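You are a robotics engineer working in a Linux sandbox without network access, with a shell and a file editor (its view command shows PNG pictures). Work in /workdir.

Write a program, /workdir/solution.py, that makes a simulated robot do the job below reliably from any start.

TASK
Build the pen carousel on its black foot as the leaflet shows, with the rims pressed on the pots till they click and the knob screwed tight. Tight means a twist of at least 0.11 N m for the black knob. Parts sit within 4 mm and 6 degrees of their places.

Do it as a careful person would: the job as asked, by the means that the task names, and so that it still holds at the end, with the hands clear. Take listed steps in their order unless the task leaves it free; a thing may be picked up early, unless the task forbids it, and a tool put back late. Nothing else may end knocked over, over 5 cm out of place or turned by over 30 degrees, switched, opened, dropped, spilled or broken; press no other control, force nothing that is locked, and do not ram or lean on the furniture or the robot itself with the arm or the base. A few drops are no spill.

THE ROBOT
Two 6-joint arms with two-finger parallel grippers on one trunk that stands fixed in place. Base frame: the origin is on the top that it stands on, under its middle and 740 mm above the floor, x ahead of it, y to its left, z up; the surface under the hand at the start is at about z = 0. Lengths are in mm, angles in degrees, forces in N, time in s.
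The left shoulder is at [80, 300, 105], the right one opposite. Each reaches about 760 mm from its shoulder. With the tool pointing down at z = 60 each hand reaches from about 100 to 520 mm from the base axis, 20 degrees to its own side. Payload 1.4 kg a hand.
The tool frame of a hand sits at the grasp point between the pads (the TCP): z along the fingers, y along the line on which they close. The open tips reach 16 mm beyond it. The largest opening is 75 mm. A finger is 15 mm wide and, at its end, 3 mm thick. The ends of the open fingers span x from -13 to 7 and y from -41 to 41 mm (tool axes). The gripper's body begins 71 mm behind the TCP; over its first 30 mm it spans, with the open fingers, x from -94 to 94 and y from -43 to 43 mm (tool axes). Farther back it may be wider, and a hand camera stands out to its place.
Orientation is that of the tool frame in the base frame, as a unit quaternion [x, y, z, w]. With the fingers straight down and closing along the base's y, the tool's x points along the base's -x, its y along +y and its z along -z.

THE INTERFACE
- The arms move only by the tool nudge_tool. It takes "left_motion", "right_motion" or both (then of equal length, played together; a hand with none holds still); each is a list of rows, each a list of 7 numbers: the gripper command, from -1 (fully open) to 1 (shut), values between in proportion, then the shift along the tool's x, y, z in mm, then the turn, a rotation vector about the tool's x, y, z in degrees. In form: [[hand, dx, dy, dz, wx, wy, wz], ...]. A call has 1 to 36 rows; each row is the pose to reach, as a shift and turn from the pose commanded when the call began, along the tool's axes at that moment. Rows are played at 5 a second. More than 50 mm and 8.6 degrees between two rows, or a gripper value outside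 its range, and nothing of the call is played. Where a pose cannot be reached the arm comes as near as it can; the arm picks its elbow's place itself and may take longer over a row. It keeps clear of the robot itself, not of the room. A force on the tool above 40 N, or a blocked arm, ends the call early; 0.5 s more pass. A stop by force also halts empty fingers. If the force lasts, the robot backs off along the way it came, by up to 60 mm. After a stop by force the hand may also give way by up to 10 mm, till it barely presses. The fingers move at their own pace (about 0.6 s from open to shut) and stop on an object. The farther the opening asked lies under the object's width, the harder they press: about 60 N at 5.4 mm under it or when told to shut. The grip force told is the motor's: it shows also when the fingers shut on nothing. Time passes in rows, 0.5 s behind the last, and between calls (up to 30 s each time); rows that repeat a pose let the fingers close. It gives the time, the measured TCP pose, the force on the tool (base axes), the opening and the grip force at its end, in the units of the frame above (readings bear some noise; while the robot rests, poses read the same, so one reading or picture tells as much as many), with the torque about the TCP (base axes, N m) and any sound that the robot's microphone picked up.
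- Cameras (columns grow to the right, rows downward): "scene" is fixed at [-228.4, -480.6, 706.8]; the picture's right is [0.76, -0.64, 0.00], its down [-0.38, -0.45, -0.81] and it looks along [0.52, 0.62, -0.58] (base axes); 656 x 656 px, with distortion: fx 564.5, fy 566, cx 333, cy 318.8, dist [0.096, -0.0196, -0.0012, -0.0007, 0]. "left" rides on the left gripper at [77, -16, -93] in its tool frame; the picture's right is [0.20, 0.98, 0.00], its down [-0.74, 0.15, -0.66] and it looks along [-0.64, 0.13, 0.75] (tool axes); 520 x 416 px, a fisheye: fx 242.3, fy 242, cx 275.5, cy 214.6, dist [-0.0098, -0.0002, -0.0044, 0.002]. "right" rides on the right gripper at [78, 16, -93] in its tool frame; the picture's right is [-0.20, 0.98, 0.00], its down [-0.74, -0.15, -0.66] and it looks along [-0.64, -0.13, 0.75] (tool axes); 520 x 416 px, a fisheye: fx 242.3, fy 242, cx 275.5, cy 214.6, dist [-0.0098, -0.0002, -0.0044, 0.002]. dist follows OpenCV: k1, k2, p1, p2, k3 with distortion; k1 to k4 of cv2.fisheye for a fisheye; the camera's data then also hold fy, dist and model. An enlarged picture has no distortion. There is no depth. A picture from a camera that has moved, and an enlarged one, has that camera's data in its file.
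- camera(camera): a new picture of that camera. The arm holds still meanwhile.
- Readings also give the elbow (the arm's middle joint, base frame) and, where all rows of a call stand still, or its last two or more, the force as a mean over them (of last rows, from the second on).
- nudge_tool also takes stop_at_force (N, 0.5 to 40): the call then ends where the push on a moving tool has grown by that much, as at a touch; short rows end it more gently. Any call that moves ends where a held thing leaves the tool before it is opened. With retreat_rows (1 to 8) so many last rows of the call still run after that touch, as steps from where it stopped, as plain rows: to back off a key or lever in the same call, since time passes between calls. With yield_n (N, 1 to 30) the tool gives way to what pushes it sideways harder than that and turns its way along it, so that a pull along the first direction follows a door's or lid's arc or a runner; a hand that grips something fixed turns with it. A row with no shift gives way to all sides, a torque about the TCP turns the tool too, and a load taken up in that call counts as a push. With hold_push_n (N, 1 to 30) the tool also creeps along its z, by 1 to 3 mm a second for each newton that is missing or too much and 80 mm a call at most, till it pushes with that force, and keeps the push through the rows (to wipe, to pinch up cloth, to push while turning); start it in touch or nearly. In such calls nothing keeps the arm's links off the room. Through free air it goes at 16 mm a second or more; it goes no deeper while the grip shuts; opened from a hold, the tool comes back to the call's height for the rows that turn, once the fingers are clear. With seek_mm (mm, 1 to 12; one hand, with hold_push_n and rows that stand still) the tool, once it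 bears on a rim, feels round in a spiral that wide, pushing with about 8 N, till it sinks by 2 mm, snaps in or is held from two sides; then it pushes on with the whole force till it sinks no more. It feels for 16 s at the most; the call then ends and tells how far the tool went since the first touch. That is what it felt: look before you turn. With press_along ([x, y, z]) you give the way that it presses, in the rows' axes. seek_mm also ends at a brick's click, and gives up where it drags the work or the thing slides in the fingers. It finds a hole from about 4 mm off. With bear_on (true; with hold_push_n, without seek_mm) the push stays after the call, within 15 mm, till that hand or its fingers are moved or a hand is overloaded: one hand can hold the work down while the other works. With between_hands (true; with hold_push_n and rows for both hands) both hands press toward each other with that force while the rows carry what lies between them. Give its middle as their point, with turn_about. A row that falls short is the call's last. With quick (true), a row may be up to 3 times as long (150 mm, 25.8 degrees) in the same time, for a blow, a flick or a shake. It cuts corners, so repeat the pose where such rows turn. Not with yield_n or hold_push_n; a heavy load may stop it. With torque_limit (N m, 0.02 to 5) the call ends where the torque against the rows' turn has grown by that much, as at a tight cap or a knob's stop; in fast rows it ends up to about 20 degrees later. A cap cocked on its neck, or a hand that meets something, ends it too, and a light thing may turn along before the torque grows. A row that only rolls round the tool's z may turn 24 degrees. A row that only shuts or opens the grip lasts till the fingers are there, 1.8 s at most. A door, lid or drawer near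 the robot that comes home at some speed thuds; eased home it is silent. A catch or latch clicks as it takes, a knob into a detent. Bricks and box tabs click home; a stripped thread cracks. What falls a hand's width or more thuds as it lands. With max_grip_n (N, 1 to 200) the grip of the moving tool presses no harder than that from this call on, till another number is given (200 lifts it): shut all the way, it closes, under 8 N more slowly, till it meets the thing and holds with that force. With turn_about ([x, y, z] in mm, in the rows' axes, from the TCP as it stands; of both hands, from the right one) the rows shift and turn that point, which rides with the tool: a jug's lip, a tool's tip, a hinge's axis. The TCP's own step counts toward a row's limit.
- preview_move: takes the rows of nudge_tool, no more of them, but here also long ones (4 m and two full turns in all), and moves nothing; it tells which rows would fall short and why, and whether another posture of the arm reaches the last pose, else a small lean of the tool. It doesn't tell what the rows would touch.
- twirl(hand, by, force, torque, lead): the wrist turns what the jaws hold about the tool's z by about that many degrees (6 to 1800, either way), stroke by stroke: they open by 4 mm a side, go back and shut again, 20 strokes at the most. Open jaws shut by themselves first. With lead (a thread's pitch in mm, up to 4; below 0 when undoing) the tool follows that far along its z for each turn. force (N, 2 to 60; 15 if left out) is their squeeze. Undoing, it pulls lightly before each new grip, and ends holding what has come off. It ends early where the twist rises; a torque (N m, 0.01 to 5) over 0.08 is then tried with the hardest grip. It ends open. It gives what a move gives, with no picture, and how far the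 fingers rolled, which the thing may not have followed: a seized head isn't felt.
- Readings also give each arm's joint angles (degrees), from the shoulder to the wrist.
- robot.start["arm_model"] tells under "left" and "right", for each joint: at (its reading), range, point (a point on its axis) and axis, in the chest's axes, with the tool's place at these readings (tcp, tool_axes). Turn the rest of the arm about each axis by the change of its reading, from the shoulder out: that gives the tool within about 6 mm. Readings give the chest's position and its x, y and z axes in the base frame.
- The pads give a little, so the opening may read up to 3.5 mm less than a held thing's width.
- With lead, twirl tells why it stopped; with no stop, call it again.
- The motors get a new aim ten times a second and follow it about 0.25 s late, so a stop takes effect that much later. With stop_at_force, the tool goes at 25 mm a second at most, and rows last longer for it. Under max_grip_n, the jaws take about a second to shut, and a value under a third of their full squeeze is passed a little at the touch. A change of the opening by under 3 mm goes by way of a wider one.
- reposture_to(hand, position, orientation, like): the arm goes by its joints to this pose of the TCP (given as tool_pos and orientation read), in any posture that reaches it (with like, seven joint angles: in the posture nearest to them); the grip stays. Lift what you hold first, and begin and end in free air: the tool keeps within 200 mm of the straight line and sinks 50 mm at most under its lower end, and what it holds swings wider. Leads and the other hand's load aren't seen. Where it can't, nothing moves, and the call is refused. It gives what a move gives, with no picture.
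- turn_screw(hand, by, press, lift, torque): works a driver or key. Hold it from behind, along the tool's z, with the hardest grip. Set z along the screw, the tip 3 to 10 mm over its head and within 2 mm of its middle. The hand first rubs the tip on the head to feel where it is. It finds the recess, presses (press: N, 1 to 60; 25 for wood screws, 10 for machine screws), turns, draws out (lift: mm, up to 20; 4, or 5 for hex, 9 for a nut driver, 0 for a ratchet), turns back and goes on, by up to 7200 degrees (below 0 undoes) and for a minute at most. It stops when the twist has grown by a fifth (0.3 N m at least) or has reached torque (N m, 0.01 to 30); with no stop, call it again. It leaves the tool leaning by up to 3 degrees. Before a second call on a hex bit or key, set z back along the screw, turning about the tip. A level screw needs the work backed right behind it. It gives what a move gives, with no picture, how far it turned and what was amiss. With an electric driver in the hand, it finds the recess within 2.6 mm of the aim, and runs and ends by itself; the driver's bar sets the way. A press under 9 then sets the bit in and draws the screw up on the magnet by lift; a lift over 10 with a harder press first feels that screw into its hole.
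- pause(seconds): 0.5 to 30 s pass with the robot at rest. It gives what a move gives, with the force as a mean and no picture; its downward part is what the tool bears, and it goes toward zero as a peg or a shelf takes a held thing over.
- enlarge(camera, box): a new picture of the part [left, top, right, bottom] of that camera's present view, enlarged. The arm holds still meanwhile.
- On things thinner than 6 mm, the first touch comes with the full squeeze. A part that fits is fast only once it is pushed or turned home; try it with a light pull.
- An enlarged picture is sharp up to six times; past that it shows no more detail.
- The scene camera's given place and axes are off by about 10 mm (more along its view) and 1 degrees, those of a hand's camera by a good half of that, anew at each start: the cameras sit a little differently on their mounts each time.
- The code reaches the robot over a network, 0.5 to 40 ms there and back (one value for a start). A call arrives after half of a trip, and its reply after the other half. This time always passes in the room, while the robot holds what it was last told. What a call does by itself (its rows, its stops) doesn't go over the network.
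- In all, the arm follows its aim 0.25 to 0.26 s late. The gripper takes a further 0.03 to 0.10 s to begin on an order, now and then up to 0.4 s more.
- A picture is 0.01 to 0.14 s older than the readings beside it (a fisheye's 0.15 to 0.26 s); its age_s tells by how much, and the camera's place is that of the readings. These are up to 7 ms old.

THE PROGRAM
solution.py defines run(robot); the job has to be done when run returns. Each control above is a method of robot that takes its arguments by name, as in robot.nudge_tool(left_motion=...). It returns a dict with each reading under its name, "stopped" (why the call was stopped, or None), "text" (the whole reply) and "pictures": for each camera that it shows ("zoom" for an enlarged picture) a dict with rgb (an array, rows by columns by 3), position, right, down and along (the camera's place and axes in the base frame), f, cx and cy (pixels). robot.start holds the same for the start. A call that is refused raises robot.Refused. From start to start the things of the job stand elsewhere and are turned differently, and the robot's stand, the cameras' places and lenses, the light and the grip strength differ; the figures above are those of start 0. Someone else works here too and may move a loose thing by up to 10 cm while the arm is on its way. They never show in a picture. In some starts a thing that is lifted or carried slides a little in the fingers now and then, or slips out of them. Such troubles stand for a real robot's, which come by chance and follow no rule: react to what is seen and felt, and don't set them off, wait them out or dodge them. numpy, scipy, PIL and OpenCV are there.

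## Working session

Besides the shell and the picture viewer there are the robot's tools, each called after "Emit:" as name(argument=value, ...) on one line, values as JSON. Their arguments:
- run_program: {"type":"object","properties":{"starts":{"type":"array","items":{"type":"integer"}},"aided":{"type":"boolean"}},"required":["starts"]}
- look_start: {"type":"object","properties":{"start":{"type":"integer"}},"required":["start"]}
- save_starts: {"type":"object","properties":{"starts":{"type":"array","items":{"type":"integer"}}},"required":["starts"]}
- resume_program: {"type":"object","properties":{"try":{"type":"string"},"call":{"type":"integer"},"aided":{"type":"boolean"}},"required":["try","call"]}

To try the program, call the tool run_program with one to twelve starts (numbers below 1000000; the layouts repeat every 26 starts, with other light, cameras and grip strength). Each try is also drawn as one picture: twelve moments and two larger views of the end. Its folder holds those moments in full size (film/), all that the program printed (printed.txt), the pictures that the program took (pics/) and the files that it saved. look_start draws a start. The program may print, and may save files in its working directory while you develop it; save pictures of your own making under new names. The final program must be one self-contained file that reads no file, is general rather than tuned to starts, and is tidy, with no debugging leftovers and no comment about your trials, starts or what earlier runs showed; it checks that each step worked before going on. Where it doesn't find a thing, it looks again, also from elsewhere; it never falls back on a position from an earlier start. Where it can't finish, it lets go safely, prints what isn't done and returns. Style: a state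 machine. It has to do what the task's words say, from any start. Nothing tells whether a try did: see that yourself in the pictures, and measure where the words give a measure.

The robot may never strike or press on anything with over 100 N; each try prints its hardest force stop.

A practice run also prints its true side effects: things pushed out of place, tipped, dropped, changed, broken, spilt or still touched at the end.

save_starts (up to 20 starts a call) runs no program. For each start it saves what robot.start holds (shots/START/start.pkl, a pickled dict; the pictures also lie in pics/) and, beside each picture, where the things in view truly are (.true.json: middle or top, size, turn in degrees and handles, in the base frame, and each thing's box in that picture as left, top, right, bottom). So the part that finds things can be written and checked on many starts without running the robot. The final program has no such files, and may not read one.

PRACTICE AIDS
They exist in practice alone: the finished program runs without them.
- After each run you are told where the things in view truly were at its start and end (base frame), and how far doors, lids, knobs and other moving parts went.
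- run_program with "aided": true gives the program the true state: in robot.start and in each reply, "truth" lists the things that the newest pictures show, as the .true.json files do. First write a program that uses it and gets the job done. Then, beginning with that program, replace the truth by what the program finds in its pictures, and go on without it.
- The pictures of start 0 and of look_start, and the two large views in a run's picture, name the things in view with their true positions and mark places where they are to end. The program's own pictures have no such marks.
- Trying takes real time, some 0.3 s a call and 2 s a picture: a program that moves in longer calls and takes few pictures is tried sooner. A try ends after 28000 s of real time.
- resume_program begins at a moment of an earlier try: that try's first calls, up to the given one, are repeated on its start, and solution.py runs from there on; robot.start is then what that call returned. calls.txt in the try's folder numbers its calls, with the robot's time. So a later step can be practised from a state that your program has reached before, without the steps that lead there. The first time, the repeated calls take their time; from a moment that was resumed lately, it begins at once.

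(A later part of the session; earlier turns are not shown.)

```bash
cd /workdir && cat src/50_world.py
```

```text
# ---------------------------------------------------------------------------------------------
# What is where
# ---------------------------------------------------------------------------------------------

class Thing:
    """A part. Its pose is kept relative to what carries it: a hand, another part or (None) the table."""

    def __init__(self, kind, belief):
        self.kind, self.belief, self.slot = kind, belief, belief.slot()
        self.last_seen = None
        self.forget()

    @property
    def known(self):
        return self.offset is not None

    @property
    def seen_twice(self):
        """Whether it has been seen from two sides, which a drawing of it would not pass."""
        return any(side @ self.seen_from[0] < math.cos(15 * RAD) for side in self.seen_from)

    @property
    def confirmed(self):
        return self.seen_closely and self.seen_twice

    @property
    def held(self):
        return isinstance(self.carrier, Arm)

    def put(self, offset, sigma, carrier=None):
        self.offset, self.carrier = offset, carrier
        self.belief.reset(self.slot, sigma)

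    def lay(self, place, rotation, distance, settle=0.0):
        """Puts it at rest on the table, within about a distance of a place."""
        pose = self.kind.at_rest(place, rotation)
        settle = max(settle, 2.0 if lies(pose) else 0.15)
        self.put(pose, 0)
        self.belief.cov[self.slot, self.slot] = self.kind.doubt(pose, [distance, distance, settle, settle, settle, 5])

    def lose(self):
        self.last_seen = make_pose(self.middle, self.pose[:3, :3])
        self.forget()

    def forget(self):
        self.carrier = self.offset = None
        self.built_in = self.seen_closely = False
        self.seen_from, self.way_up_evidence = [], 0.0

    def loosen(self, sigma):
        self.belief.loosen(self.slot, sigma)

    def may_have_moved(self, distance):
        """Allows for a nudge on the table; a part that has fallen may also have settled."""
        settle = distance * (self.last_seen is not None)
        sigma = [distance, distance, settle / 2, settle, settle, distance]
        self.belief.cov[self.slot, self.slot] += self.kind.doubt(self.pose, sigma)

    def may_have_slid(self, amount=1.0):
        """Allows for sliding between the pads, and for turning about the line that joins them."""
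        self.offset = self.offset @ twist_pose(self.belief.mean[self.slot])
        self.belief.mean[self.slot] = 0
        self.belief.loosen(self.slot, amount * np.array([2, 0.2, 2, 0.6, 4, 0.6]), shifted(self.offset, -PAD))
        self.loosen([0, 0, 0, 0, 0, 3 * amount * (self.kind is TURNTABLE)])

    def frame(self):
        own = Frame(self.offset) @ self.belief.frame(self.slot)
        return self.carrier.frame() @ own if self.carrier else own

    @property
    def pose(self):
        own = self.offset @ twist_pose(self.belief.mean[self.slot])
        return self.carrier.pose @ own if self.carrier else own

    @property
    def position(self):
        return self.pose[:3, 3]

    @property
    def middle(self):
        return transform(self.pose, self.kind.middle)

    def corners(self):
        span = (-self.kind.radius, self.kind.radius)
        return transform(self.pose, box_corners(span, span, (0, self.kind.height)) * [0.8, 0.8, 1])


class Camera:
    """A camera, fixed in the room or riding on an arm."""

    def __init__(self, robot, name, belief, arm=None):
        picture = robot.start["pictures"].get(name) or robot.camera(camera=name)["pictures"][name]
        self.robot, self.name, self.belief, self.arm = robot, name, belief, arm
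        self.lens, self.cast = Lens(picture), colour_cast(picture)
        self.mount = inverse(arm.read_pose()) @ picture_pose(picture) if arm else picture_pose(picture)
        self.slot = belief.slot([4.5, 4.5, 8, 0.4, 0.4, 0.4] if arm else [8, 8, 15, 0.7, 0.7, 0.7])

    def on_mount(self):
        return Frame(self.mount) @ self.belief.frame(self.slot)

    def frame(self):
        return self.arm.frame() @ self.on_mount() if self.arm else self.on_mount()

    def wide(self):
        return View(self.robot.camera(camera=self.name)["pictures"][self.name], self)

    def enlarged(self, middle, size):
        size = int(np.clip(size, self.lens.size.max() / 6, self.lens.size.min()))
        left, top = (int(v) for v in np.clip(middle - size / 2, 0, self.lens.size - size))
        reply = self.robot.enlarge(camera=self.name, box=[left, top, left + size, top + size])
        return View(reply["pictures"]["zoom"], self)

    def close_up(self, points, margin=8):
        """An enlarged picture that shows these points, and at least 90 mm of the scene."""
        points = transform(inverse(self.frame().pose), points)
        pixels = np.clip(self.lens.project(points), 0, self.lens.size)
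        least = 90 * self.lens.focal[0] / norm(points.mean(0))
        return self.enlarged((pixels.min(0) + pixels.max(0)) / 2, max(np.ptp(pixels, axis=0).max() + 2 * margin, least))


class World:
    """The arms, cameras and parts, and how pictures correct what is believed of them."""

    GOOD_FIT, CLEAR_FIT = 0.5, 0.7

    def __init__(self, robot):
        self.belief = Belief()
        self.heard = ""
        self.failed_grasps = []
        self.arms = []
        self.arms += [Arm(robot, name, self) for name in ("left", "right")]
        self.scene = Camera(robot, "scene", self.belief)
        self.cameras = [self.scene] + [arm.camera for arm in self.arms]
        kinds = [FOOT, RING, TURNTABLE, POT, POT, POT, RIM, RIM, RIM, SLEEVE, DISH, COLLAR, KNOB]
        self.things = [Thing(kind, self.belief) for kind in kinds]
        self.foot, self.turntable = self.all(FOOT)[0], self.all(TURNTABLE)[0]
        self.posts, self.ground, self.fence = [], None, None
        self.sides = np.array([-425.0, 425.0])
        self.draw_fence()

    def other(self, arm):
        return self.arms[arm is self.arms[0]]

    def draw_fence(self):
        """Notes where there is sure to be no wall: over the ground that the robot and the parts take up."""
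        def ring(columns):
            return [(x + radius * math.cos(angle), y + radius * math.sin(angle))
                    for x, y, radius, _ in columns for angle in np.arange(8) * math.pi / 4]

        for thing in self.known():
            if thing.confirmed and not self.foot.built_in:
                self.sides = np.sort([*self.sides, thing.position[1] - 95, thing.position[1] + 95])[[0, -1]]
            if thing.confirmed and not thing.carrier:
                self.posts += ring(thing.kind.columns(thing.pose))
        stands = ring((x, arm.base[1], 60, 0) for arm in self.arms for x in (60, 260))
        self.ground = ConvexHull(self.posts or stands).equations
        self.fence = ConvexHull(self.posts + stands).equations
        for arm in self.arms:
            arm.choose_home()

    def all(self, kind):
        return [thing for thing in self.things if thing.kind is kind]

    def known(self):
        return [thing for thing in self.things if thing.known]

    def standing(self):
        """The loose parts that stand upright."""
        return [thing for thing in self.known() if not thing.built_in and not thing.held and lean(thing.pose) < 45]

    def layout(self):
        """The pose of each part that is known and not in a hand."""
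        return {thing: thing.pose for thing in self.known() if not thing.held}

    def screen(self, camera, but=None):
        """A function that tells which points the arms and the known parts hide from a camera."""
        eye = camera.frame().pose[:3, 3]
        parts = [(kind, inverse(thing.pose), transform(thing.pose, UP * kind.height / 2))
                 for thing in self.known() if thing is not but
                 for kind in [thing.kind] + [POST_BLUR] * (thing is self.foot)]
        hands = [(inverse(arm.pose), arm.opening, 0.7 if arm is camera.arm else 2.0) for arm in self.arms]
        balls = np.vstack([arm.shadow_balls(with_camera=arm is not camera.arm) for arm in self.arms] + [MAST_BALLS])

        def passes_within(points, centres, radii):
            ray = points - eye
            share = np.clip((centres - eye) @ ray.T / (ray ** 2).sum(1), 0, 1)
            return norm(eye + share[..., None] * ray - centres[:, None], axis=2) < radii[:, None]

        def hidden(points):
            result = passes_within(points, balls[:, :3], balls[:, 3]).any(0)
            for back, opening, margin in hands:
                result |= gripper_hides(transform(back, points), transform(back, eye), opening, margin)
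            for kind, back, middle in parts:
                if passes_within(points, middle[None], np.hypot([kind.radius], kind.height / 2)).any():
                    result |= kind.hides(transform(back, points), transform(back, eye))
            return result

        return hidden

    def match(self, view, kind, pose, spread, hidden, least=0.3, guesses=2, promise=0.0, tinged=False, trust=0.0):
        """Looks for a part near a pose, given in the camera's axes.

        A `tinged` one mirrors another's colour, and `trust` makes up for colour that is lost in glare.
        Gives the share of its outline that would show there, and the best fit or None.
        """
        camera = view.camera.frame().pose
        pixel = norm(transform(pose, UP * kind.height / 2)) / view.lens.focal[0]

        def showing(at, points):
            chosen = view.lens.shows(transform(at, points))
            if chosen.any():
                chosen[chosen] = ~hidden(transform(camera @ at, points[chosen]))
            return chosen

        def whole_outline(at):
            return kind.outline(inverse(at)[:3, 3], max(2.5 * pixel, kind.radius / 16))

        def outline_at(at):
            outline = whole_outline(at)
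            return outline.only(showing(at, outline.points))

        def skin_at(at):
            skin = kind.facing(inverse(at)[:3, 3])
            return skin[showing(at, skin)]

        if kind.radius < 4 * pixel or not view.lens.shows(transform(pose, [0 * UP, kind.height * UP]), -200).any():
            return 0.0, None
        outline = whole_outline(pose)
        chosen = showing(pose, outline.points)
        seen = float(chosen.mean())
        if seen < least or chosen.sum() < 14:
            return 0.0, None
        skin = skin_at(pose)
        colour = kind.colour if len(skin) > 5 and not tinged else None
        found, step = view.guesses(pose, spread, outline.only(chosen), skin, colour, guesses)
        starts = [(twist, 1.6 * step) for twist, score in found if score > max(promise, 0.7 * found[0][1])]
        if not promise and not (step < 2 and any(not twist.any() for twist, _ in starts)):
            starts.append((np.zeros(6), min(1.6 * step, 3 + 0.7 / pixel)))
        matches = list(filter(None, (view.fit(pose, spread, outline_at, *start) for start in starts)))
        for match in matches:
            at = pose @ twist_pose(match.twist)
            pixels = view.lens.project(transform(at, skin_at(at)))
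            if len(pixels) > 5:
                match.colour = float(sample(view.colour_map(kind.colour), pixels[None]).mean()) + trust
        return seen, max(matches, key=lambda match: match.merit, default=None)

    def track(self, view, thing):
        """Measures a known part in a picture: True if it is there, False if not, None if it doesn't show."""
        camera = view.camera.frame()
        frame = camera.inverse() @ thing.frame()
        spread = 1.5 * self.belief.spread(frame) + np.diag([0.3, 0.3, 0.3, 0.2, 0.2, 0.0]) ** 2
        tinged = thing.kind is COLLAR and any(dish.built_in and norm(dish.position - thing.position) < 40
                                              for dish in self.all(DISH))
        seen, match = self.match(view, thing.kind, frame.pose, spread, self.screen(view.camera, thing),
                                 tinged=tinged, trust=0.6 * (tinged or thing.seen_twice))
        found = match is not None and match.quality > self.GOOD_FIT and match.surprise < 25
        if match and match.quality > self.CLEAR_FIT and not found and not thing.carrier:
            thing.may_have_moved(3)
            found = True
        trace("track", self, view, thing, frame, seen, match, found)
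        if found:
            self.belief.update(frame, match.information, match.pull)
            thing.seen_from.append(unit(camera.pose[:3, 3] - thing.position))
            thing.seen_closely |= view.lens.dist is None
            return True
        return False if seen > 0.55 else None

    def track_all(self, view, but=None):
        """Measures every known part, those first that cannot be mistaken for another."""
        order = [TURNTABLE, DISH, RING, FOOT, COLLAR, POT, RIM, KNOB, SLEEVE]
        things = sorted(self.known(), key=lambda thing: order.index(thing.kind))
        return {thing: self.track(view, thing) for thing in things if thing is not but}

    def exposure(self, camera, thing):
        """The share of a part's outline that a camera can see."""
        eye = camera.frame().pose
        points = transform(thing.pose, thing.kind.outline(transform(inverse(thing.pose), eye[:3, 3]), 5).points)
        return float(np.mean(camera.lens.shows(transform(inverse(eye), points)) & ~self.screen(camera, thing)(points)))

    def close_ups(self, thing):
        """Close-ups of a part by each camera that can see it, the best placed first."""
        for exposure, _, camera in sorted(((self.exposure(c, thing), c.name, c) for c in self.cameras), reverse=True):
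            if exposure > 0.3:
                yield camera.close_up(thing.corners(), 15)

    def close_looks(self, thing):
        for view in self.close_ups(thing):
            found = self.track(view, thing)
            if found is False and not thing.carrier:
                thing.may_have_moved(4)
                found = self.track(view, thing)
            yield found

    def turned_over(self, thing):
        """Whether a part that was lost once turns out to be the other way up; if so, that is noted."""
        kind, lead = thing.kind, thing.way_up_evidence / 2
        if thing.last_seen is None or kind in (*TUBES, FOOT, TURNTABLE):
            return False
        over = make_pose(2 * kind.middle, rot_x(180))
        for view in self.close_ups(thing):
            pose, hidden = inverse(view.camera.frame().pose) @ thing.pose, self.screen(view.camera, thing)
            for sign, turn in ((1, np.eye(4)), (-1, over)):
                _, match = self.match(view, kind, pose @ turn, kind.doubt(thing.pose @ turn, [3, 3, 2, 2, 2, 2]), hidden)
                lead += sign * (match.support + 0.015 * (thing.pose @ turn)[2, 2] if match else 0)
                trace("flip", kind.name, view.camera.name, sign, round(lean(thing.pose @ turn)), match and int(100 * match.support))
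        thing.way_up_evidence = abs(lead)
        if lead < 0:
            thing.lay(thing.middle, (thing.pose @ over)[:3, :3], 3)
        return lead < 0

    def inspect(self, thing):
        """Takes close-ups of a part until one shows it. Answers like track."""
        answer = None
        for result in self.close_looks(thing):
            if result:
                return True
            answer = answer if result is None else False
        return answer

    def find_fingers(self, arm):
        """Measures where the camera sits on the hand by the outline of the open fingers."""
        outline = finger_outline(arm.opening)
        view = arm.camera.close_up(transform(arm.pose, outline.points), margin=20)
        frame = arm.camera.on_mount().inverse()

        def outline_at(at):
            return outline.only(view.lens.shows(transform(at, outline.points)))

        for width in (1, 2, 4):
            spread = width * self.belief.spread(frame) + 0.01 * np.eye(6)
            starts, step = view.guesses(frame.pose, spread, outline, count=6)
            matches = [view.fit(frame.pose, spread, outline_at, twist, 1.6 * step) for twist, _ in starts]
            match = max(filter(None, matches), key=lambda match: match.support, default=None)
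            trace("fingers", arm, match)
            if match and match.support > 0.8:
                self.belief.update(frame, match.information, match.pull)
                return True
        return False

    def candidates(self, view, thing, spots):
        """Where a picture may show a missing part near these spots: (quality, pose in the camera's axes)."""
        camera, kind, fallen = view.camera.frame().pose, thing.kind, thing.last_seen is not None
        back, hidden = inverse(camera), self.screen(view.camera)
        middles = transform(back, spots + kind.middle)
        pixels, scales = view.lens.project(middles), view.lens.focal[0] / norm(middles, axis=1)
        telltale = view.colour_map("black" if kind is SLEEVE else kind.colour)
        least = 25 * (not fallen) if kind is SLEEVE else 0.45 * kind.radius ** 2
        found = []
        for index in np.flatnonzero(view.lens.shows(middles, -20)):
            reach = (SPOT_STEP * 0.7 + kind.radius) * scales[index]
            (left, top), (right, bottom) = np.maximum([pixels[index] - reach, pixels[index] + reach], 0).astype(int)
            if telltale[top:bottom, left:right].sum() < least * scales[index] ** 2:
                continue
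            for rotation in kind.attitudes(thing.last_seen):
                pose = kind.at_rest(spots[index], rotation)
                spread = kind.doubt(pose, [SPOT_STEP / 4.6, SPOT_STEP / 4.6, 0.5, 0.5, 0.5, 10])
                _, match = self.match(view, kind, back @ pose, spread, lambda points: np.zeros(len(points), bool), promise=0.2)
                if match is None or match.quality < 0.25:
                    continue
                pose = pose @ twist_pose(match.twist)
                ray = transform(inverse(pose), camera[:3, 3]) * 0.02
                spread = kind.doubt(pose, [1.5, 1.5, 0.5, 1 + 5 * fallen, 1 + 5 * fallen, 3])
                spread[:3, :3] += np.outer(ray, ray)
                seen, match = self.match(view, kind, back @ pose, spread, hidden, least=0.4, guesses=1)
                if match and match.quality * (0.75 + 0.25 * seen) > self.GOOD_FIT:
                    found.append((match.quality * (0.75 + 0.25 * seen), back @ pose @ twist_pose(match.twist)))
        return found

    def adopt(self, thing, view, pose):
        """Takes a candidate, with its pose in the camera's axes, for a missing part. Tells whether it holds up."""
        camera, kind, fallen = view.camera.frame(), thing.kind, thing.last_seen is not None
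        eye, middle = camera.pose[:3, 3], transform(camera.pose @ pose, kind.middle)
        rotation = (camera.pose @ pose)[:3, :3]
        height = transform(kind.at_rest(middle, rotation), kind.middle)[2]
        place = eye + (middle - eye) * (eye[2] - height) / max(eye[2] - middle[2], 1)
        for settle in (0, 7) if fallen else (0,):
            thing.lay(place, rotation, 20, settle)
            frame = camera.inverse() @ thing.frame() @ Frame(make_pose(kind.middle))
            ray = np.r_[unit(inverse(frame.pose)[:3, 3]), 0, 0, 0]
            self.belief.update(frame, (np.diag([1, 1, 1, 0, 0, 0]) - np.outer(ray, ray)) / 2, np.zeros(6))
            if self.track(view, thing):
                return True
        return False


SPOT_STEP = 50.0
MAST_BALLS = np.array([(0, 0, z, 24) for z in range(60, 900, 25)] + [(0, 0, 25, 50)], float)
```

```bash
cd /workdir && cat src/60_arm.py
```

```text
# ---------------------------------------------------------------------------------------------
# Moving an arm
# ---------------------------------------------------------------------------------------------

class Setback(Exception):
    """Something did not go as planned."""


class Arm:
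    """An arm: where its hand truly is, and how to bring it to a true pose in spite of friction."""

    WOBBLE = np.array([0.1, 0.12, 0.12, 0.2, 0.2, 0.2])
    STIFFNESS = np.array([1.4, 1.4, 1.4, 0.17, 0.17, 0.17])
    TWIST_PER_DEGREE = 0.17
    LEAD_PER_LOAD = np.outer([-0.09, 0.145], [0, 1, 0, 0, 0, 0])

    def __init__(self, robot, name, world):
        self.robot, self.name, self.world = robot, name, world
        self.side = 1 if name == "left" else -1
        self.base = arm_base(self.side)
        belief = self.belief = world.belief
        self.base_slot = belief.slot([3, 3, 3, 0.8, 0.8, 0.3])
        self.offset_slot = belief.slot([1.2, 1.5, 1.5, 2.2, 2.2, 2.2])
        self.sag_slot = belief.slot([0, 0.15, 0.25, 1.2, 1.2, 0])
        self.play_slot = belief.slot(0.1, [-0.22, -0.03, -0.03, -0.08, -0.2, -0.2])
        self.scale_slot = belief.slot(0.6)
        self.wobble_slot = belief.slot(self.WOBBLE)
        self.joint_slots = slice(self.offset_slot.start, self.wobble_slot.stop)
        self.joints = self.home = None
        self.read(robot.start)
        self.command = self.joints.copy()
        self.lead = np.array([[-0.55, -0.7, -1.3, -1.0, -0.9, -0.7], [0.55, 0.05, 0.9, 0.95, 0.9, 0.75]])
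        self.asked_opening = self.opening
        self.in_step = False
        self.direction, self.slack = np.zeros(6), np.zeros(6)
        self.camera = Camera(robot, name, belief, self)

    def read(self, reply):
        joints = np.delete(np.array(reply[self.name + "_joint angles"], float), 2)
        miss = reply[self.name + "_tool_pos"] - self.base - arm_chain(joints, self.side)[0][:3, 3]
        slope = arm_jacobian(joints, self.side)[:3]
        joints += slope.T @ np.linalg.solve(slope @ slope.T + 8 * np.eye(3), miss)
        if self.joints is not None and norm(joints - self.joints) > 0.3:
            self.belief.reset(self.wobble_slot, self.WOBBLE, keep=0.98 * math.exp(-norm(joints - self.joints) / 80))
        self.joints = joints
        self.opening = float(reply[self.name + "_grip_width"])
        self.force = np.array(reply[self.name + "_contact_force"], float)
        self.torque = np.array(reply[self.name + "_ft_torque"], float)

    def read_pose(self):
        return shifted(arm_chain(self.joints, self.side)[0], self.base)

    def _error_terms(self, joints, slack):
        """What each joint's error grows with: nothing, its load, the motor's pull, its angle, and chance."""
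        return np.array([np.ones(6), gravity_load(joints, self.side) - [0, 5, 4, 0.6, 0, 0], slack,
                         (joints - [20, 10, 100, 40, 90, 0]) * RAD, np.ones(6)])

    def _error(self, joints, slack):
        return (self._error_terms(joints, slack) * self.belief.mean[self.joint_slots].reshape(-1, 6)).sum(0)

    def _stand(self):
        return shifted(twist_pose(self.belief.mean[self.base_slot]), self.base)

    def true_joints(self):
        return self.joints + self._error(self.joints, self.slack)

    @property
    def pose(self):
        return self._stand() @ arm_chain(self.true_joints(), self.side)[0]

    def pose_at(self, joints):
        return self._stand() @ arm_chain(joints + self._error(joints, np.zeros(6)), self.side)[0]

    def frame(self):
        joints = self.true_joints()
        hand = Frame(arm_chain(joints, self.side)[0])
        slope = np.kron(np.eye(2), hand.pose[:3, :3].T) @ arm_jacobian(joints, self.side)
        terms = self._error_terms(self.joints, self.slack)
        hand.slope[:, self.joint_slots] = np.hstack([slope * term for term in terms])
        return Frame(make_pose(self.base)) @ self.belief.frame(self.base_slot) @ hand

    def solve(self, pose, margin=2.0, slack=0.0):
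        """The joint readings at which the hand truly has this pose, or None if there are none."""
        true = arm_joints(inverse(self._stand()) @ pose, self.side)
        if true is None:
            return None
        joints = true - self._error(true - self.belief.mean[self.offset_slot], slack + np.zeros(6))
        return joints if (joints > JOINT_LOW + margin).all() and (joints < JOINT_HIGH - margin).all() else None

    def links(self, joints):
        """Balls that cover the links at these joint readings."""
        _, points, axes = arm_chain(joints + self.belief.mean[self.offset_slot], self.side)
        return link_balls(points + self.base, axes, self.side)

    def choose_home(self):
        """Chooses a pose out of the way and off the walls, from which the hand's camera still sees the foot."""
        foot, (low, high) = self.world.foot, self.world.sides
        best = heading(foot.position - self.base) + 35 * self.side if foot.known else 0
        for bearing in np.linspace(best, 0, 10):
            self.home = stance_pose(self, np.r_[bearing, HOME[1:]])
            _, y, _, radius = self.bulk(self.home).T
            if (y - radius).min() > low + 15 and (y + radius).max() < high - 15:
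                break

    def bulk(self, pose):
        """Balls that roughly cover the whole arm with its hand at a pose."""
        hand = np.c_[transform(pose, [(-35, 0, -60), (60, 0, -105)]), (90, 50)]
        return np.vstack([self.links(self.solve(pose, -20)), hand])

    def shadow_balls(self, with_camera):
        """The balls that can hide something from a camera, the fingers and palm left out."""
        hand = hand_balls(self.opening, self.side)[-15:None if with_camera else -10] + [0, 0, 0, 2]
        hand[:, :3] = transform(self.pose, hand[:, :3])
        return np.vstack([hand, self.links(self.joints) + [0, 0, 0, 6], [(*self.base[:2], 40, 50)]])

    def _take(self, reply):
        for arm in self.world.arms:
            arm.read(reply)
        self.world.heard += str(reply.get("heard") or "")
        trace("reply", self, reply)
        return reply

    def synchronise(self):
        """Gives the arm an absolute command, so that the relative ones that follow are known exactly."""
        joints = np.clip(self.joints, JOINT_LOW + 1, JOINT_HIGH - 1)
        pose = shifted(arm_chain(joints, self.side)[0], self.base)
        try:
            self._take(self.robot.reposture_to(hand=self.name, position=pose[:3, 3].tolist(),
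                                               orientation=Rotation.from_matrix(pose[:3, :3]).as_quat().tolist(),
                                               like=np.insert(joints, 2, 0).tolist()))
        except self.robot.Refused:
            return
        self.command, self.in_step = joints, True

    def _rows(self, commands):
        back = inverse(arm_chain(self.command, self.side)[0])
        grip = float(np.clip(1 - 2 * self.asked_opening / FULL_OPENING, -1, 1))
        return [[grip, *pose_twist(back @ arm_chain(joints, self.side)[0]).tolist()] for joints in commands]

    def send(self, commands, **options):
        """Plays joint commands, one for each row. Tells whether all were played."""
        commands = np.clip(commands, JOINT_LOW - [0, 0, 6, 0, 0, 0], JOINT_HIGH)
        steps = []
        for start, end in zip([self.command, *commands], commands):
            twist = pose_twist(inverse(arm_chain(start, self.side)[0]) @ arm_chain(end, self.side)[0])
            steps += list(np.linspace(start, end, int(max(norm(twist[:3]) / 46, norm(twist[3:]) / 8.2)) + 2)[1:])
        for first in range(0, len(steps), 36):
            batch = steps[first:first + 36]
            reply = self._take(self.robot.nudge_tool(**{self.name + "_motion": self._rows(batch)}, **options))
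            self.command = batch[-1]
            if reply["stopped"] or "out of reach" in reply["text"]:
                self.command, self.in_step = self.joints.copy(), False
                self.synchronise()
                return False
        return True

    def leads(self, joints):
        """How far a command must lie under (first row) or over each joint's angle to move it against friction."""
        return self.lead + self.LEAD_PER_LOAD * gravity_load(joints, self.side)

    def _commands(self, path):
        """The commands that take the joints through these readings, leading each by its friction."""
        commands, command, last = [], self.command, self.joints
        self.direction = np.zeros(6)
        for joints in path:
            moves = abs(joints - last) > np.where((joints - last) * self.direction > 0, 0, 0.09)
            self.direction = np.where(moves, np.sign(joints - last), self.direction)
            self.slack = np.clip(self.slack + moves * (joints - last) / 0.22, -1, 1)
            last = np.where(moves, joints, last)
            command = np.where(moves, joints + np.where(self.direction < 0, *self.leads(joints)), command)
            commands.append(command)
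        return commands

    def follow(self, path, free=True, rest=2, **options):
        """Moves through joint readings, then eases the motors so that friction holds the joints still.

        In free air a joint that has moved trails its command by just its friction, which is learnt from that.
        """
        before, commands = self.joints, self._commands(path)
        eased = path[-1] + self.leads(path[-1]).mean(0)
        played = self.send(commands + [commands[-1]] * rest + [eased], **options)
        self.come_to_rest()
        if free and played:
            short = np.clip(path[-1] - self.joints, -1, 1) * (np.ptp([before, *path], axis=0) > 0.3)
            self.lead += short * (0.2 + 0.12 * self.direction * [[-1], [1]])
        return played

    def come_to_rest(self):
        """Waits for a nearly straight arm, which creeps on after a move."""
        for _ in range(4 if self.joints[2] < STRETCHED else 0):
            before = self.pose
            self._take(self.robot.pause(seconds=0.5))
            if norm(self.miss(before)) < 1:
                break

    def joint_path(self, poses, speed):
        """Joint readings, one for each row, that take the hand along true poses at `speed` mm a row."""
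        way, last, slack = [self.joints], self.solve(self.pose, -9), self.slack
        for pose in poses:
            joints = self.solve(pose, 0.5)
            if joints is None:
                raise Setback(f"the {self.name} arm cannot reach so far")
            slack = np.where(abs(joints - last) > 0.09, np.sign(joints - last), slack)
            last = np.where((joints - last) * slack > 0, joints, last)
            way.append(joints - self.belief.mean[self.play_slot] * slack)
        way = np.array(way)
        hands = [arm_chain(joints, self.side)[0] for joints in way]
        twists = np.array([pose_twist(inverse(a) @ b) for a, b in zip(hands, hands[1:])])
        lengths = np.max([norm(twists[:, :3], axis=1), 5 * norm(twists[:, 3:], axis=1),
                          3.5 * abs(np.diff(way, axis=0)).max(1)], 0)
        marks = np.r_[0, np.cumsum(lengths + 1e-6)]
        count = math.ceil(marks[-1] / speed) + 2
        pace = np.minimum(np.minimum(np.arange(1, count + 1) / 2, (np.arange(count, 0, -1) - 0.6) / 2.8), 1)
        stops = np.cumsum(pace) / pace.sum() * marks[-1]
        return np.stack([np.interp(stops, marks, column) for column in way.T], 1)

    def glide(self, poses, speed, **options):
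        return self.follow(self.joint_path(poses, speed), **options)

    def straight(self, pose, speed, **options):
        return self.glide(stance_line(self, pose_stance(self, self.pose), pose_stance(self, pose), 5), speed, **options)

    def rise(self, height, speed=12):
        """Goes straight up, as far as that is within reach."""
        poses = [shifted(self.pose, step * UP) for step in np.linspace(0, height, int(height / 5) + 2)[1:]]
        poses = list(itertools.takewhile(lambda pose: self.solve(pose, 0.5) is not None, poses))
        if poses:
            self.glide(poses, speed, free=False)

    def travel(self, pose):
        """Goes to a pose by a free way."""
        load = self.load
        legs = Planner(self.world, self, max(self.opening, self.asked_opening), self.world.layout(), load=load).way(pose)
        trace("travel", self.name, pose_stance(self, pose), legs and [len(leg) for leg in legs])
        if legs is None:
            raise Setback(f"the {self.name} arm has no free way")
        if not self.in_step:
            self.synchronise()
        for leg in legs:
            played = self.glide(leg, 28 if load else 38)
            self.check_grip()
            if norm(self.miss(leg[-1])) > (20 if played else 8):
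                raise Setback(f"the {self.name} arm was held up on its way")

    def go_home(self):
        if norm(self.miss(self.home)) > 20:
            self.travel(self.home)

    @property
    def load(self):
        return next((thing for thing in self.world.things if thing.carrier is self), None)

    def grips(self, kind):
        return -9 < self.opening - kind.width < 3

    def check_grip(self):
        if self.load and not self.grips(self.load.kind):
            raise Setback(f"the {self.load.kind.name} has slipped out of the fingers")

    def miss(self, pose, point=PAD):
        """From where a point of the hand (tool axes) is to where this pose would put it."""
        return transform(pose, point) - transform(self.pose, point)

    def settle(self, pose, point=PAD, within=0.7, height_within=2.0, tries=4):
        """Brings a point of the hand to its place, the last bit with the wrist alone. Gives the level miss."""
        for _ in range(tries):
            miss, turn = self.miss(pose, point), norm(pose_twist(inverse(self.pose) @ pose)[3:])
            trace("settle", _, miss, round(turn, 1))
            if norm(miss[:2]) > 3.5 or abs(miss[2]) > height_within or turn > 1 + within:
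                self.glide([pose], 8)
            elif norm(miss[:2]) > within:
                step = np.zeros(6)
                step[3:5] = np.linalg.lstsq(self._slope(point)[:2, 3:5], miss[:2], rcond=0.2)[0]
                self.follow([self.joints + share * step for share in (0.6, 0.9)])
            else:
                break
        trace("settled", self.miss(pose, point))
        return norm(self.miss(pose, point)[:2])

    def _slope(self, point):
        """How a point of the hand moves with each joint, in mm for a degree."""
        slope = arm_jacobian(self.true_joints(), self.side)
        return slope[:3] + np.cross(slope[3:].T, self.pose[:3, :3] @ point).T * RAD

    def push(self, joints, force, point):
        """Strains the soft joints from these readings so that a point of the hand pushes with a force."""
        strain = force @ self._slope(point) / RAD / 1000 / self.STIFFNESS
        leads = self.leads(joints)
        lead = np.where([0, 1, 1, 0, 0, 0], np.where(strain < 0, *leads), leads.mean(0))
        self.send([self.command + share * (joints + lead + strain - self.command) for share in (0.3, 0.6, 0.85, 1)])

    def wiggle(self):
        """Presses lightly to all sides in turn with the wrist, so that what the hand holds finds its way in."""
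        spiral = [rot_z(45 * index)[:2, 0] * (1.3 + 0.06 * index) for index in range(22)]
        self.send([self.command + np.r_[0, 0, 0, side, 0] for side in spiral] + [self.command])

    def relax(self):
        self.send(np.linspace(self.command, self.joints + self.leads(self.joints).mean(0), 4)[1:])

    def set_opening(self, opening):
        self.asked_opening = min(opening, FULL_OPENING)
        return self.send([self.command] * 3)

    def shut(self, squeeze):
        self.asked_opening = 0.0
        return self.send([self.command] * 5, max_grip_n=squeeze)
```

```bash
cd /workdir && cat src/40_vision.py
```

```text
# ---------------------------------------------------------------------------------------------
# Pictures
# ---------------------------------------------------------------------------------------------

def ramp(value, zero, one):
    return np.clip((value - zero) / (one - zero), 0, 1)


def sample(image, pixels):
    pixels = pixels.astype(np.float32)
    return cv2.remap(image, pixels[..., 0], pixels[..., 1], cv2.INTER_LINEAR)


class Lens:
    """Where points, given in the camera's axes, show in its picture."""

    def __init__(self, picture):
        self.focal = np.array([picture["f"], picture.get("fy", picture["f"])])
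        self.centre = np.array([picture["cx"], picture["cy"]])
        self.dist, self.fisheye = picture.get("dist"), picture.get("model") == "fisheye"
        self.size = np.array(picture["rgb"].shape[1::-1])

    def project(self, points):
        x, y, z, k = points[..., 0], points[..., 1], points[..., 2], self.dist
        if self.fisheye:
            radius = np.hypot(x, y) + 1e-9
            angle = np.arctan2(radius, z)
            t = angle * angle
            scale = angle * (1 + t * (k[0] + t * (k[1] + t * (k[2] + t * k[3])))) / radius
            u, v = x * scale, y * scale
        else:
            u, v = x / np.maximum(z, 1), y / np.maximum(z, 1)
            if self.dist is not None:
                t = np.minimum(u * u + v * v, 1.5)
                scale = 1 + t * (k[0] + t * (k[1] + t * k[4]))
                u, v = (u * scale + 2 * k[2] * u * v + k[3] * (t + 2 * u * u),
                        v * scale + 2 * k[3] * u * v + k[2] * (t + 2 * v * v))
        return np.stack([u, v], -1) * self.focal + self.centre

    def shows(self, points, border=4):
        pixels = self.project(points)
        ahead = points[..., 2] > 0.48 * norm(points, axis=-1)
        return ahead & (pixels > border).all(-1) & (pixels < self.size - 1 - border).all(-1)


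def picture_pose(picture):
    left, _, right = np.linalg.svd(np.c_[picture["right"], picture["down"], picture["along"]])
    return make_pose(picture["position"], left @ right)


def colour_cast(picture):
    """The colour that grey has in a wide picture, most of which is grey table and wall."""
    pixels = cv2.blur(picture["rgb"].astype(np.float32), (5, 5))[::3, ::3].reshape(-1, 3)
    pixels = pixels[pixels.sum(1) >= np.percentile(pixels.sum(1), 45)] + 1
    tints = pixels / pixels.mean(1, keepdims=True)
    cast = np.median(tints, 0)
    for width in (0.04, 0.03, 0.02, 0.02):
        cast = np.average(tints, 0, np.exp(-((tints - cast) ** 2).sum(1) / width ** 2) + 1e-12)
    return cast.astype(np.float32)


@dataclass
class Match:
    """A fitted outline: its twist from the expected pose, what that tells, and how well it fits."""

    twist: np.ndarray
    information: np.ndarray
    pull: np.ndarray
    support: float
    surprise: float
    colour: float = 1.0

    @property
    def quality(self):
        return self.support * min(1.0, self.colour / 0.8)

    @property
    def merit(self):
        return self.quality - 0.012 * self.surprise


class View:
    """One picture, with the means to fit an outline to it."""

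    def __init__(self, picture, camera):
        self.camera, self.lens = camera, Lens(picture)
        self.image = picture["rgb"].astype(np.float32) / camera.cast
        self.image *= 140 / max(float(np.percentile(self.image[::4, ::4].max(2), 80)), 30.0)
        self.cache = {}
        self.gradient = self._gradient(cv2.GaussianBlur(self.image, (0, 0), 0.7 if self.lens.fisheye else 0.9))
        self.faint = max(1.5, 2.2 * float(np.percentile(norm(self.gradient[::4, ::4], axis=2), 40)))

    @staticmethod
    def _gradient(image):
        return np.dstack([cv2.Sobel(image, -1, 1, 0), cv2.Sobel(image, -1, 0, 1)]) / 8

    def _shrunk(self, level):
        if level not in self.cache:
            self.cache[level] = (cv2.pyrDown(self._shrunk(level - 1)) if level
                                 else cv2.GaussianBlur(self.image, (0, 0), 0.7))
        return self.cache[level]

    def edge_map(self, level):
        """The direction of the edges, as the cosine and sine of twice its angle; small where there are none."""
        if ("edges", level) not in self.cache:
            gx, gy = np.split(self._gradient(self._shrunk(level)), 2, axis=2)
            xx, yy, xy = (gx * gx).sum(2), (gy * gy).sum(2), (gx * gy).sum(2)
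            strongest = cv2.dilate(xx + yy, np.ones((3, 3), np.uint8))
            directions = np.dstack([xx - yy, 2 * xy]) / (strongest + 40)[..., None]
            self.cache["edges", level] = cv2.GaussianBlur(directions, (0, 0), 0.8)
        return self.cache["edges", level]

    def colour_map(self, colour, level=0):
        """How well each pixel agrees with a colour, from 0 to 1."""
        if (colour, level) not in self.cache:
            red, green, blue = cv2.split(self._shrunk(level))
            light = (red + green + blue) / 3
            warm, yellow = (red - green) / (light + 6), (green - blue) / (light + 6)
            tint = np.hypot(red - green, green - blue) / (light + 25)
            factors = {
                "blue": lambda: ramp(yellow, -0.15, -0.3) * ramp(warm, -0.05, -0.15),
                "red": lambda: ramp(warm - yellow, 0.3, 0.6) * ramp(warm, 0.3, 0.5),
                "brass": lambda: ramp(yellow, 0.3, 0.48) * ramp(warm, 0.05, 0.14),
                "wood": lambda: ramp(warm, 0.14, 0.22) * ramp(yellow, 0.12, 0.2) * ramp(yellow, 0.7, 0.55),
                "beige": lambda: ramp(yellow, 0.05, 0.11) * ramp(yellow, 0.5, 0.38) * ramp(warm, 0.28, 0.19),
                "black": lambda: ramp(light, 75, 50) * ramp(tint, 0.3, 0.18),
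                "silver": lambda: ramp(light, 15, 35) * ramp(tint, 0.35, 0.15),
            }
            self.cache[colour, level] = factors[colour]()
        return self.cache[colour, level]

    def _trace(self, pose, outline):
        """The outline's pixels and its normals there."""
        pixels = self.lens.project(transform(pose, outline.points))
        along = unit(self.lens.project(transform(pose, outline.points + 0.05 * outline.tangents)) - pixels)
        return pixels, along[:, ::-1] * [-1, 1]

    def _flow(self, pose, points):
        """How each point's pixel moves with the twist of the pose: points by 2 by 6."""
        local = transform(pose, points)
        pixels = self.lens.project(local)
        shift = np.stack([(self.lens.project(local + 0.05 * axis) - pixels) / 0.05 for axis in pose[:3, :3].T], 2)
        return np.concatenate([shift, np.cross(points[:, None], shift) * RAD], 2)

    def guesses(self, pose, spread, outline, skin=None, colour=None, count=2):
        """Searches three sigmas round a pose. Gives the best twists with their scores, and the step in pixels."""
        outline = outline.only(np.unique(np.linspace(0, len(outline.points) - 1, 110).astype(int)))
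        pixels, normals = self._trace(pose, outline)
        root = np.linalg.cholesky(spread + 1e-8 * np.eye(6))
        _, sizes, modes = np.linalg.svd(self._flow(pose, outline.points).reshape(-1, 6) @ root, full_matrices=False)
        reach = 3.2 * sizes / math.sqrt(len(pixels))
        step = max(1.4, float(np.sqrt(np.linalg.eigvalsh(np.cov(pixels.T))[0])) / 14)
        while np.prod(2 * np.round(reach / step) + 1) > 5000:
            step *= 1.1
        axes = [np.arange(-round(r / step), round(r / step) + 1) for r in reach]
        nodes = np.stack(np.meshgrid(*axes), -1).reshape(-1, 6)
        sigmas = nodes * step * 3.2 / np.maximum(reach, 1e-9)
        near = norm(np.maximum(abs(nodes) - 0.5, 0) * step / np.maximum(reach, 1e-9), axis=1) < 1.15
        nodes, twists = nodes[near], sigmas[near] @ modes @ root.T
        turns = pose[:3, :3] @ Rotation.from_rotvec(twists[:, 3:], degrees=True).as_matrix()
        places = transform(pose, twists[:, :3])[:, None]
        level = max(0, round(math.log2(step / 1.4)))

        def gather(image, points):
            return sample(image, self.lens.project(points @ turns.transpose(0, 2, 1) + places) / 2 ** level)

        doubled = np.stack([normals[:, 0] ** 2 - normals[:, 1] ** 2, 2 * normals[:, 0] * normals[:, 1]], 1)
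        scores = (gather(self.edge_map(level), outline.points) * doubled).sum(2).mean(1)
        if colour:
            scores *= gather(self.colour_map(colour, level), skin[::len(skin) // 40 + 1]).mean(1)
        found = []
        while len(found) < count and scores.max() > 0.08:
            best = scores.argmax()
            found.append((twists[best], float(scores[best])))
            scores[norm(nodes - nodes[best], axis=1) < 2.9] = 0
        return found, step

    def _edges(self, pixels, normals, reach):
        """The distance along each normal to the likeliest edge, and whether there is one."""
        offsets = np.arange(-math.ceil(reach) - 1, math.ceil(reach) + 2)
        where = pixels[:, None] + offsets[:, None] * normals[:, None]
        if "gradient" not in self.cache:
            self.cache["gradient"] = [np.ascontiguousarray(half) for half in np.split(self.gradient, 2, axis=2)]
        gx, gy = (sample(half, where) for half in self.cache["gradient"])
        nx, ny = normals.T[:, :, None, None]
        across, along = norm(gx * nx + gy * ny, axis=2), norm(gx * ny - gy * nx, axis=2)[:, 1:-1]
        before, here, after = across[:, :-2], across[:, 1:-1], across[:, 2:]
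        peak = (here >= before) & (here > after) & (here > self.faint) & (here > 1.6 * along)
        exact = offsets[1:-1] + np.where(peak, 0.5 * (before - after) / np.minimum(before - 2 * here + after, -1e-6), 0)
        merit = peak * np.sqrt(here) * np.exp(-(exact / reach) ** 2)
        best = np.arange(len(pixels)), merit.argmax(1)
        return exact[best], peak[best]

    def fit(self, pose, spread, outline_at, twist, reach):
        """Pulls an outline onto the picture's edges, starting from a twist.

        Each curve may look a little wider or higher than its model, and the whole a little larger.
        """
        prior = np.linalg.inv(spread + 1e-6 * np.eye(6))
        outline = outline_at(pose @ twist_pose(twist))
        if len(outline.points) < 14:
            return None
        pixel = float(np.median(norm(transform(pose, outline.points), axis=1))) / self.lens.focal[0]
        noise = 0.45 + 0.07 / pixel
        curves, member = np.unique(outline.curve, return_inverse=True)
        member = np.eye(len(curves))[member]
        slack = np.r_[[0.08 + 0.2 * pixel] * len(curves), [0.15 + 0.1 * pixel] * len(curves), 0.3, 0.3, 0.6]
        for width in np.geomspace(max(reach, 3 * noise), 3 * noise, 4):
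            now = pose @ twist_pose(twist)
            pixels, normals = self._trace(now, outline)
            gap, found = self._edges(pixels, normals, width)
            slope = (self._flow(now, outline.points) * normals[..., None]).sum(1)
            wider = (slope[:, :3] * outline.outward).sum(1)
            larger = ((pixels - pixels.mean(0)) * normals).sum(1) / norm(pixels.std(0))
            slope = np.hstack([slope[:, :3] @ twist_pose(twist)[:3, :3].T, slope[:, 3:],
                               member * wider[:, None], member * slope[:, 2:3], normals, larger[:, None]])
            goal, miss = gap + slope[:, :6] @ twist, gap
            for scale in (1.0, 0.7, 0.5, 0.5):
                weight = found / (1 + (miss / (scale * width)) ** 2) ** 2 / (width / 3) ** 2
                matrix, vector = slope.T @ (slope * weight[:, None]), slope.T @ (weight * goal)
                matrix[6:, 6:] += np.diag(slack ** -2.0)
                others = np.linalg.solve(matrix[6:, 6:], np.c_[matrix[6:, :6], vector[6:]])
                information = matrix[:6, :6] - matrix[:6, 6:] @ others[:, :6]
                pull = vector[:6] - matrix[:6, 6:] @ others[:, 6]
                twist = np.linalg.solve(information + prior, pull)
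                extra = others[:, 6] - others[:, :6] @ twist
                miss = goal - slope @ np.r_[twist, extra]
        support = float(np.mean(found & (abs(miss) < 1.7 * noise)))
        strain = float(((extra / slack) ** 2).sum())
        return Match(twist, information, pull, support * float(ramp(strain, 200, 25)), float(twist @ prior @ twist))
```

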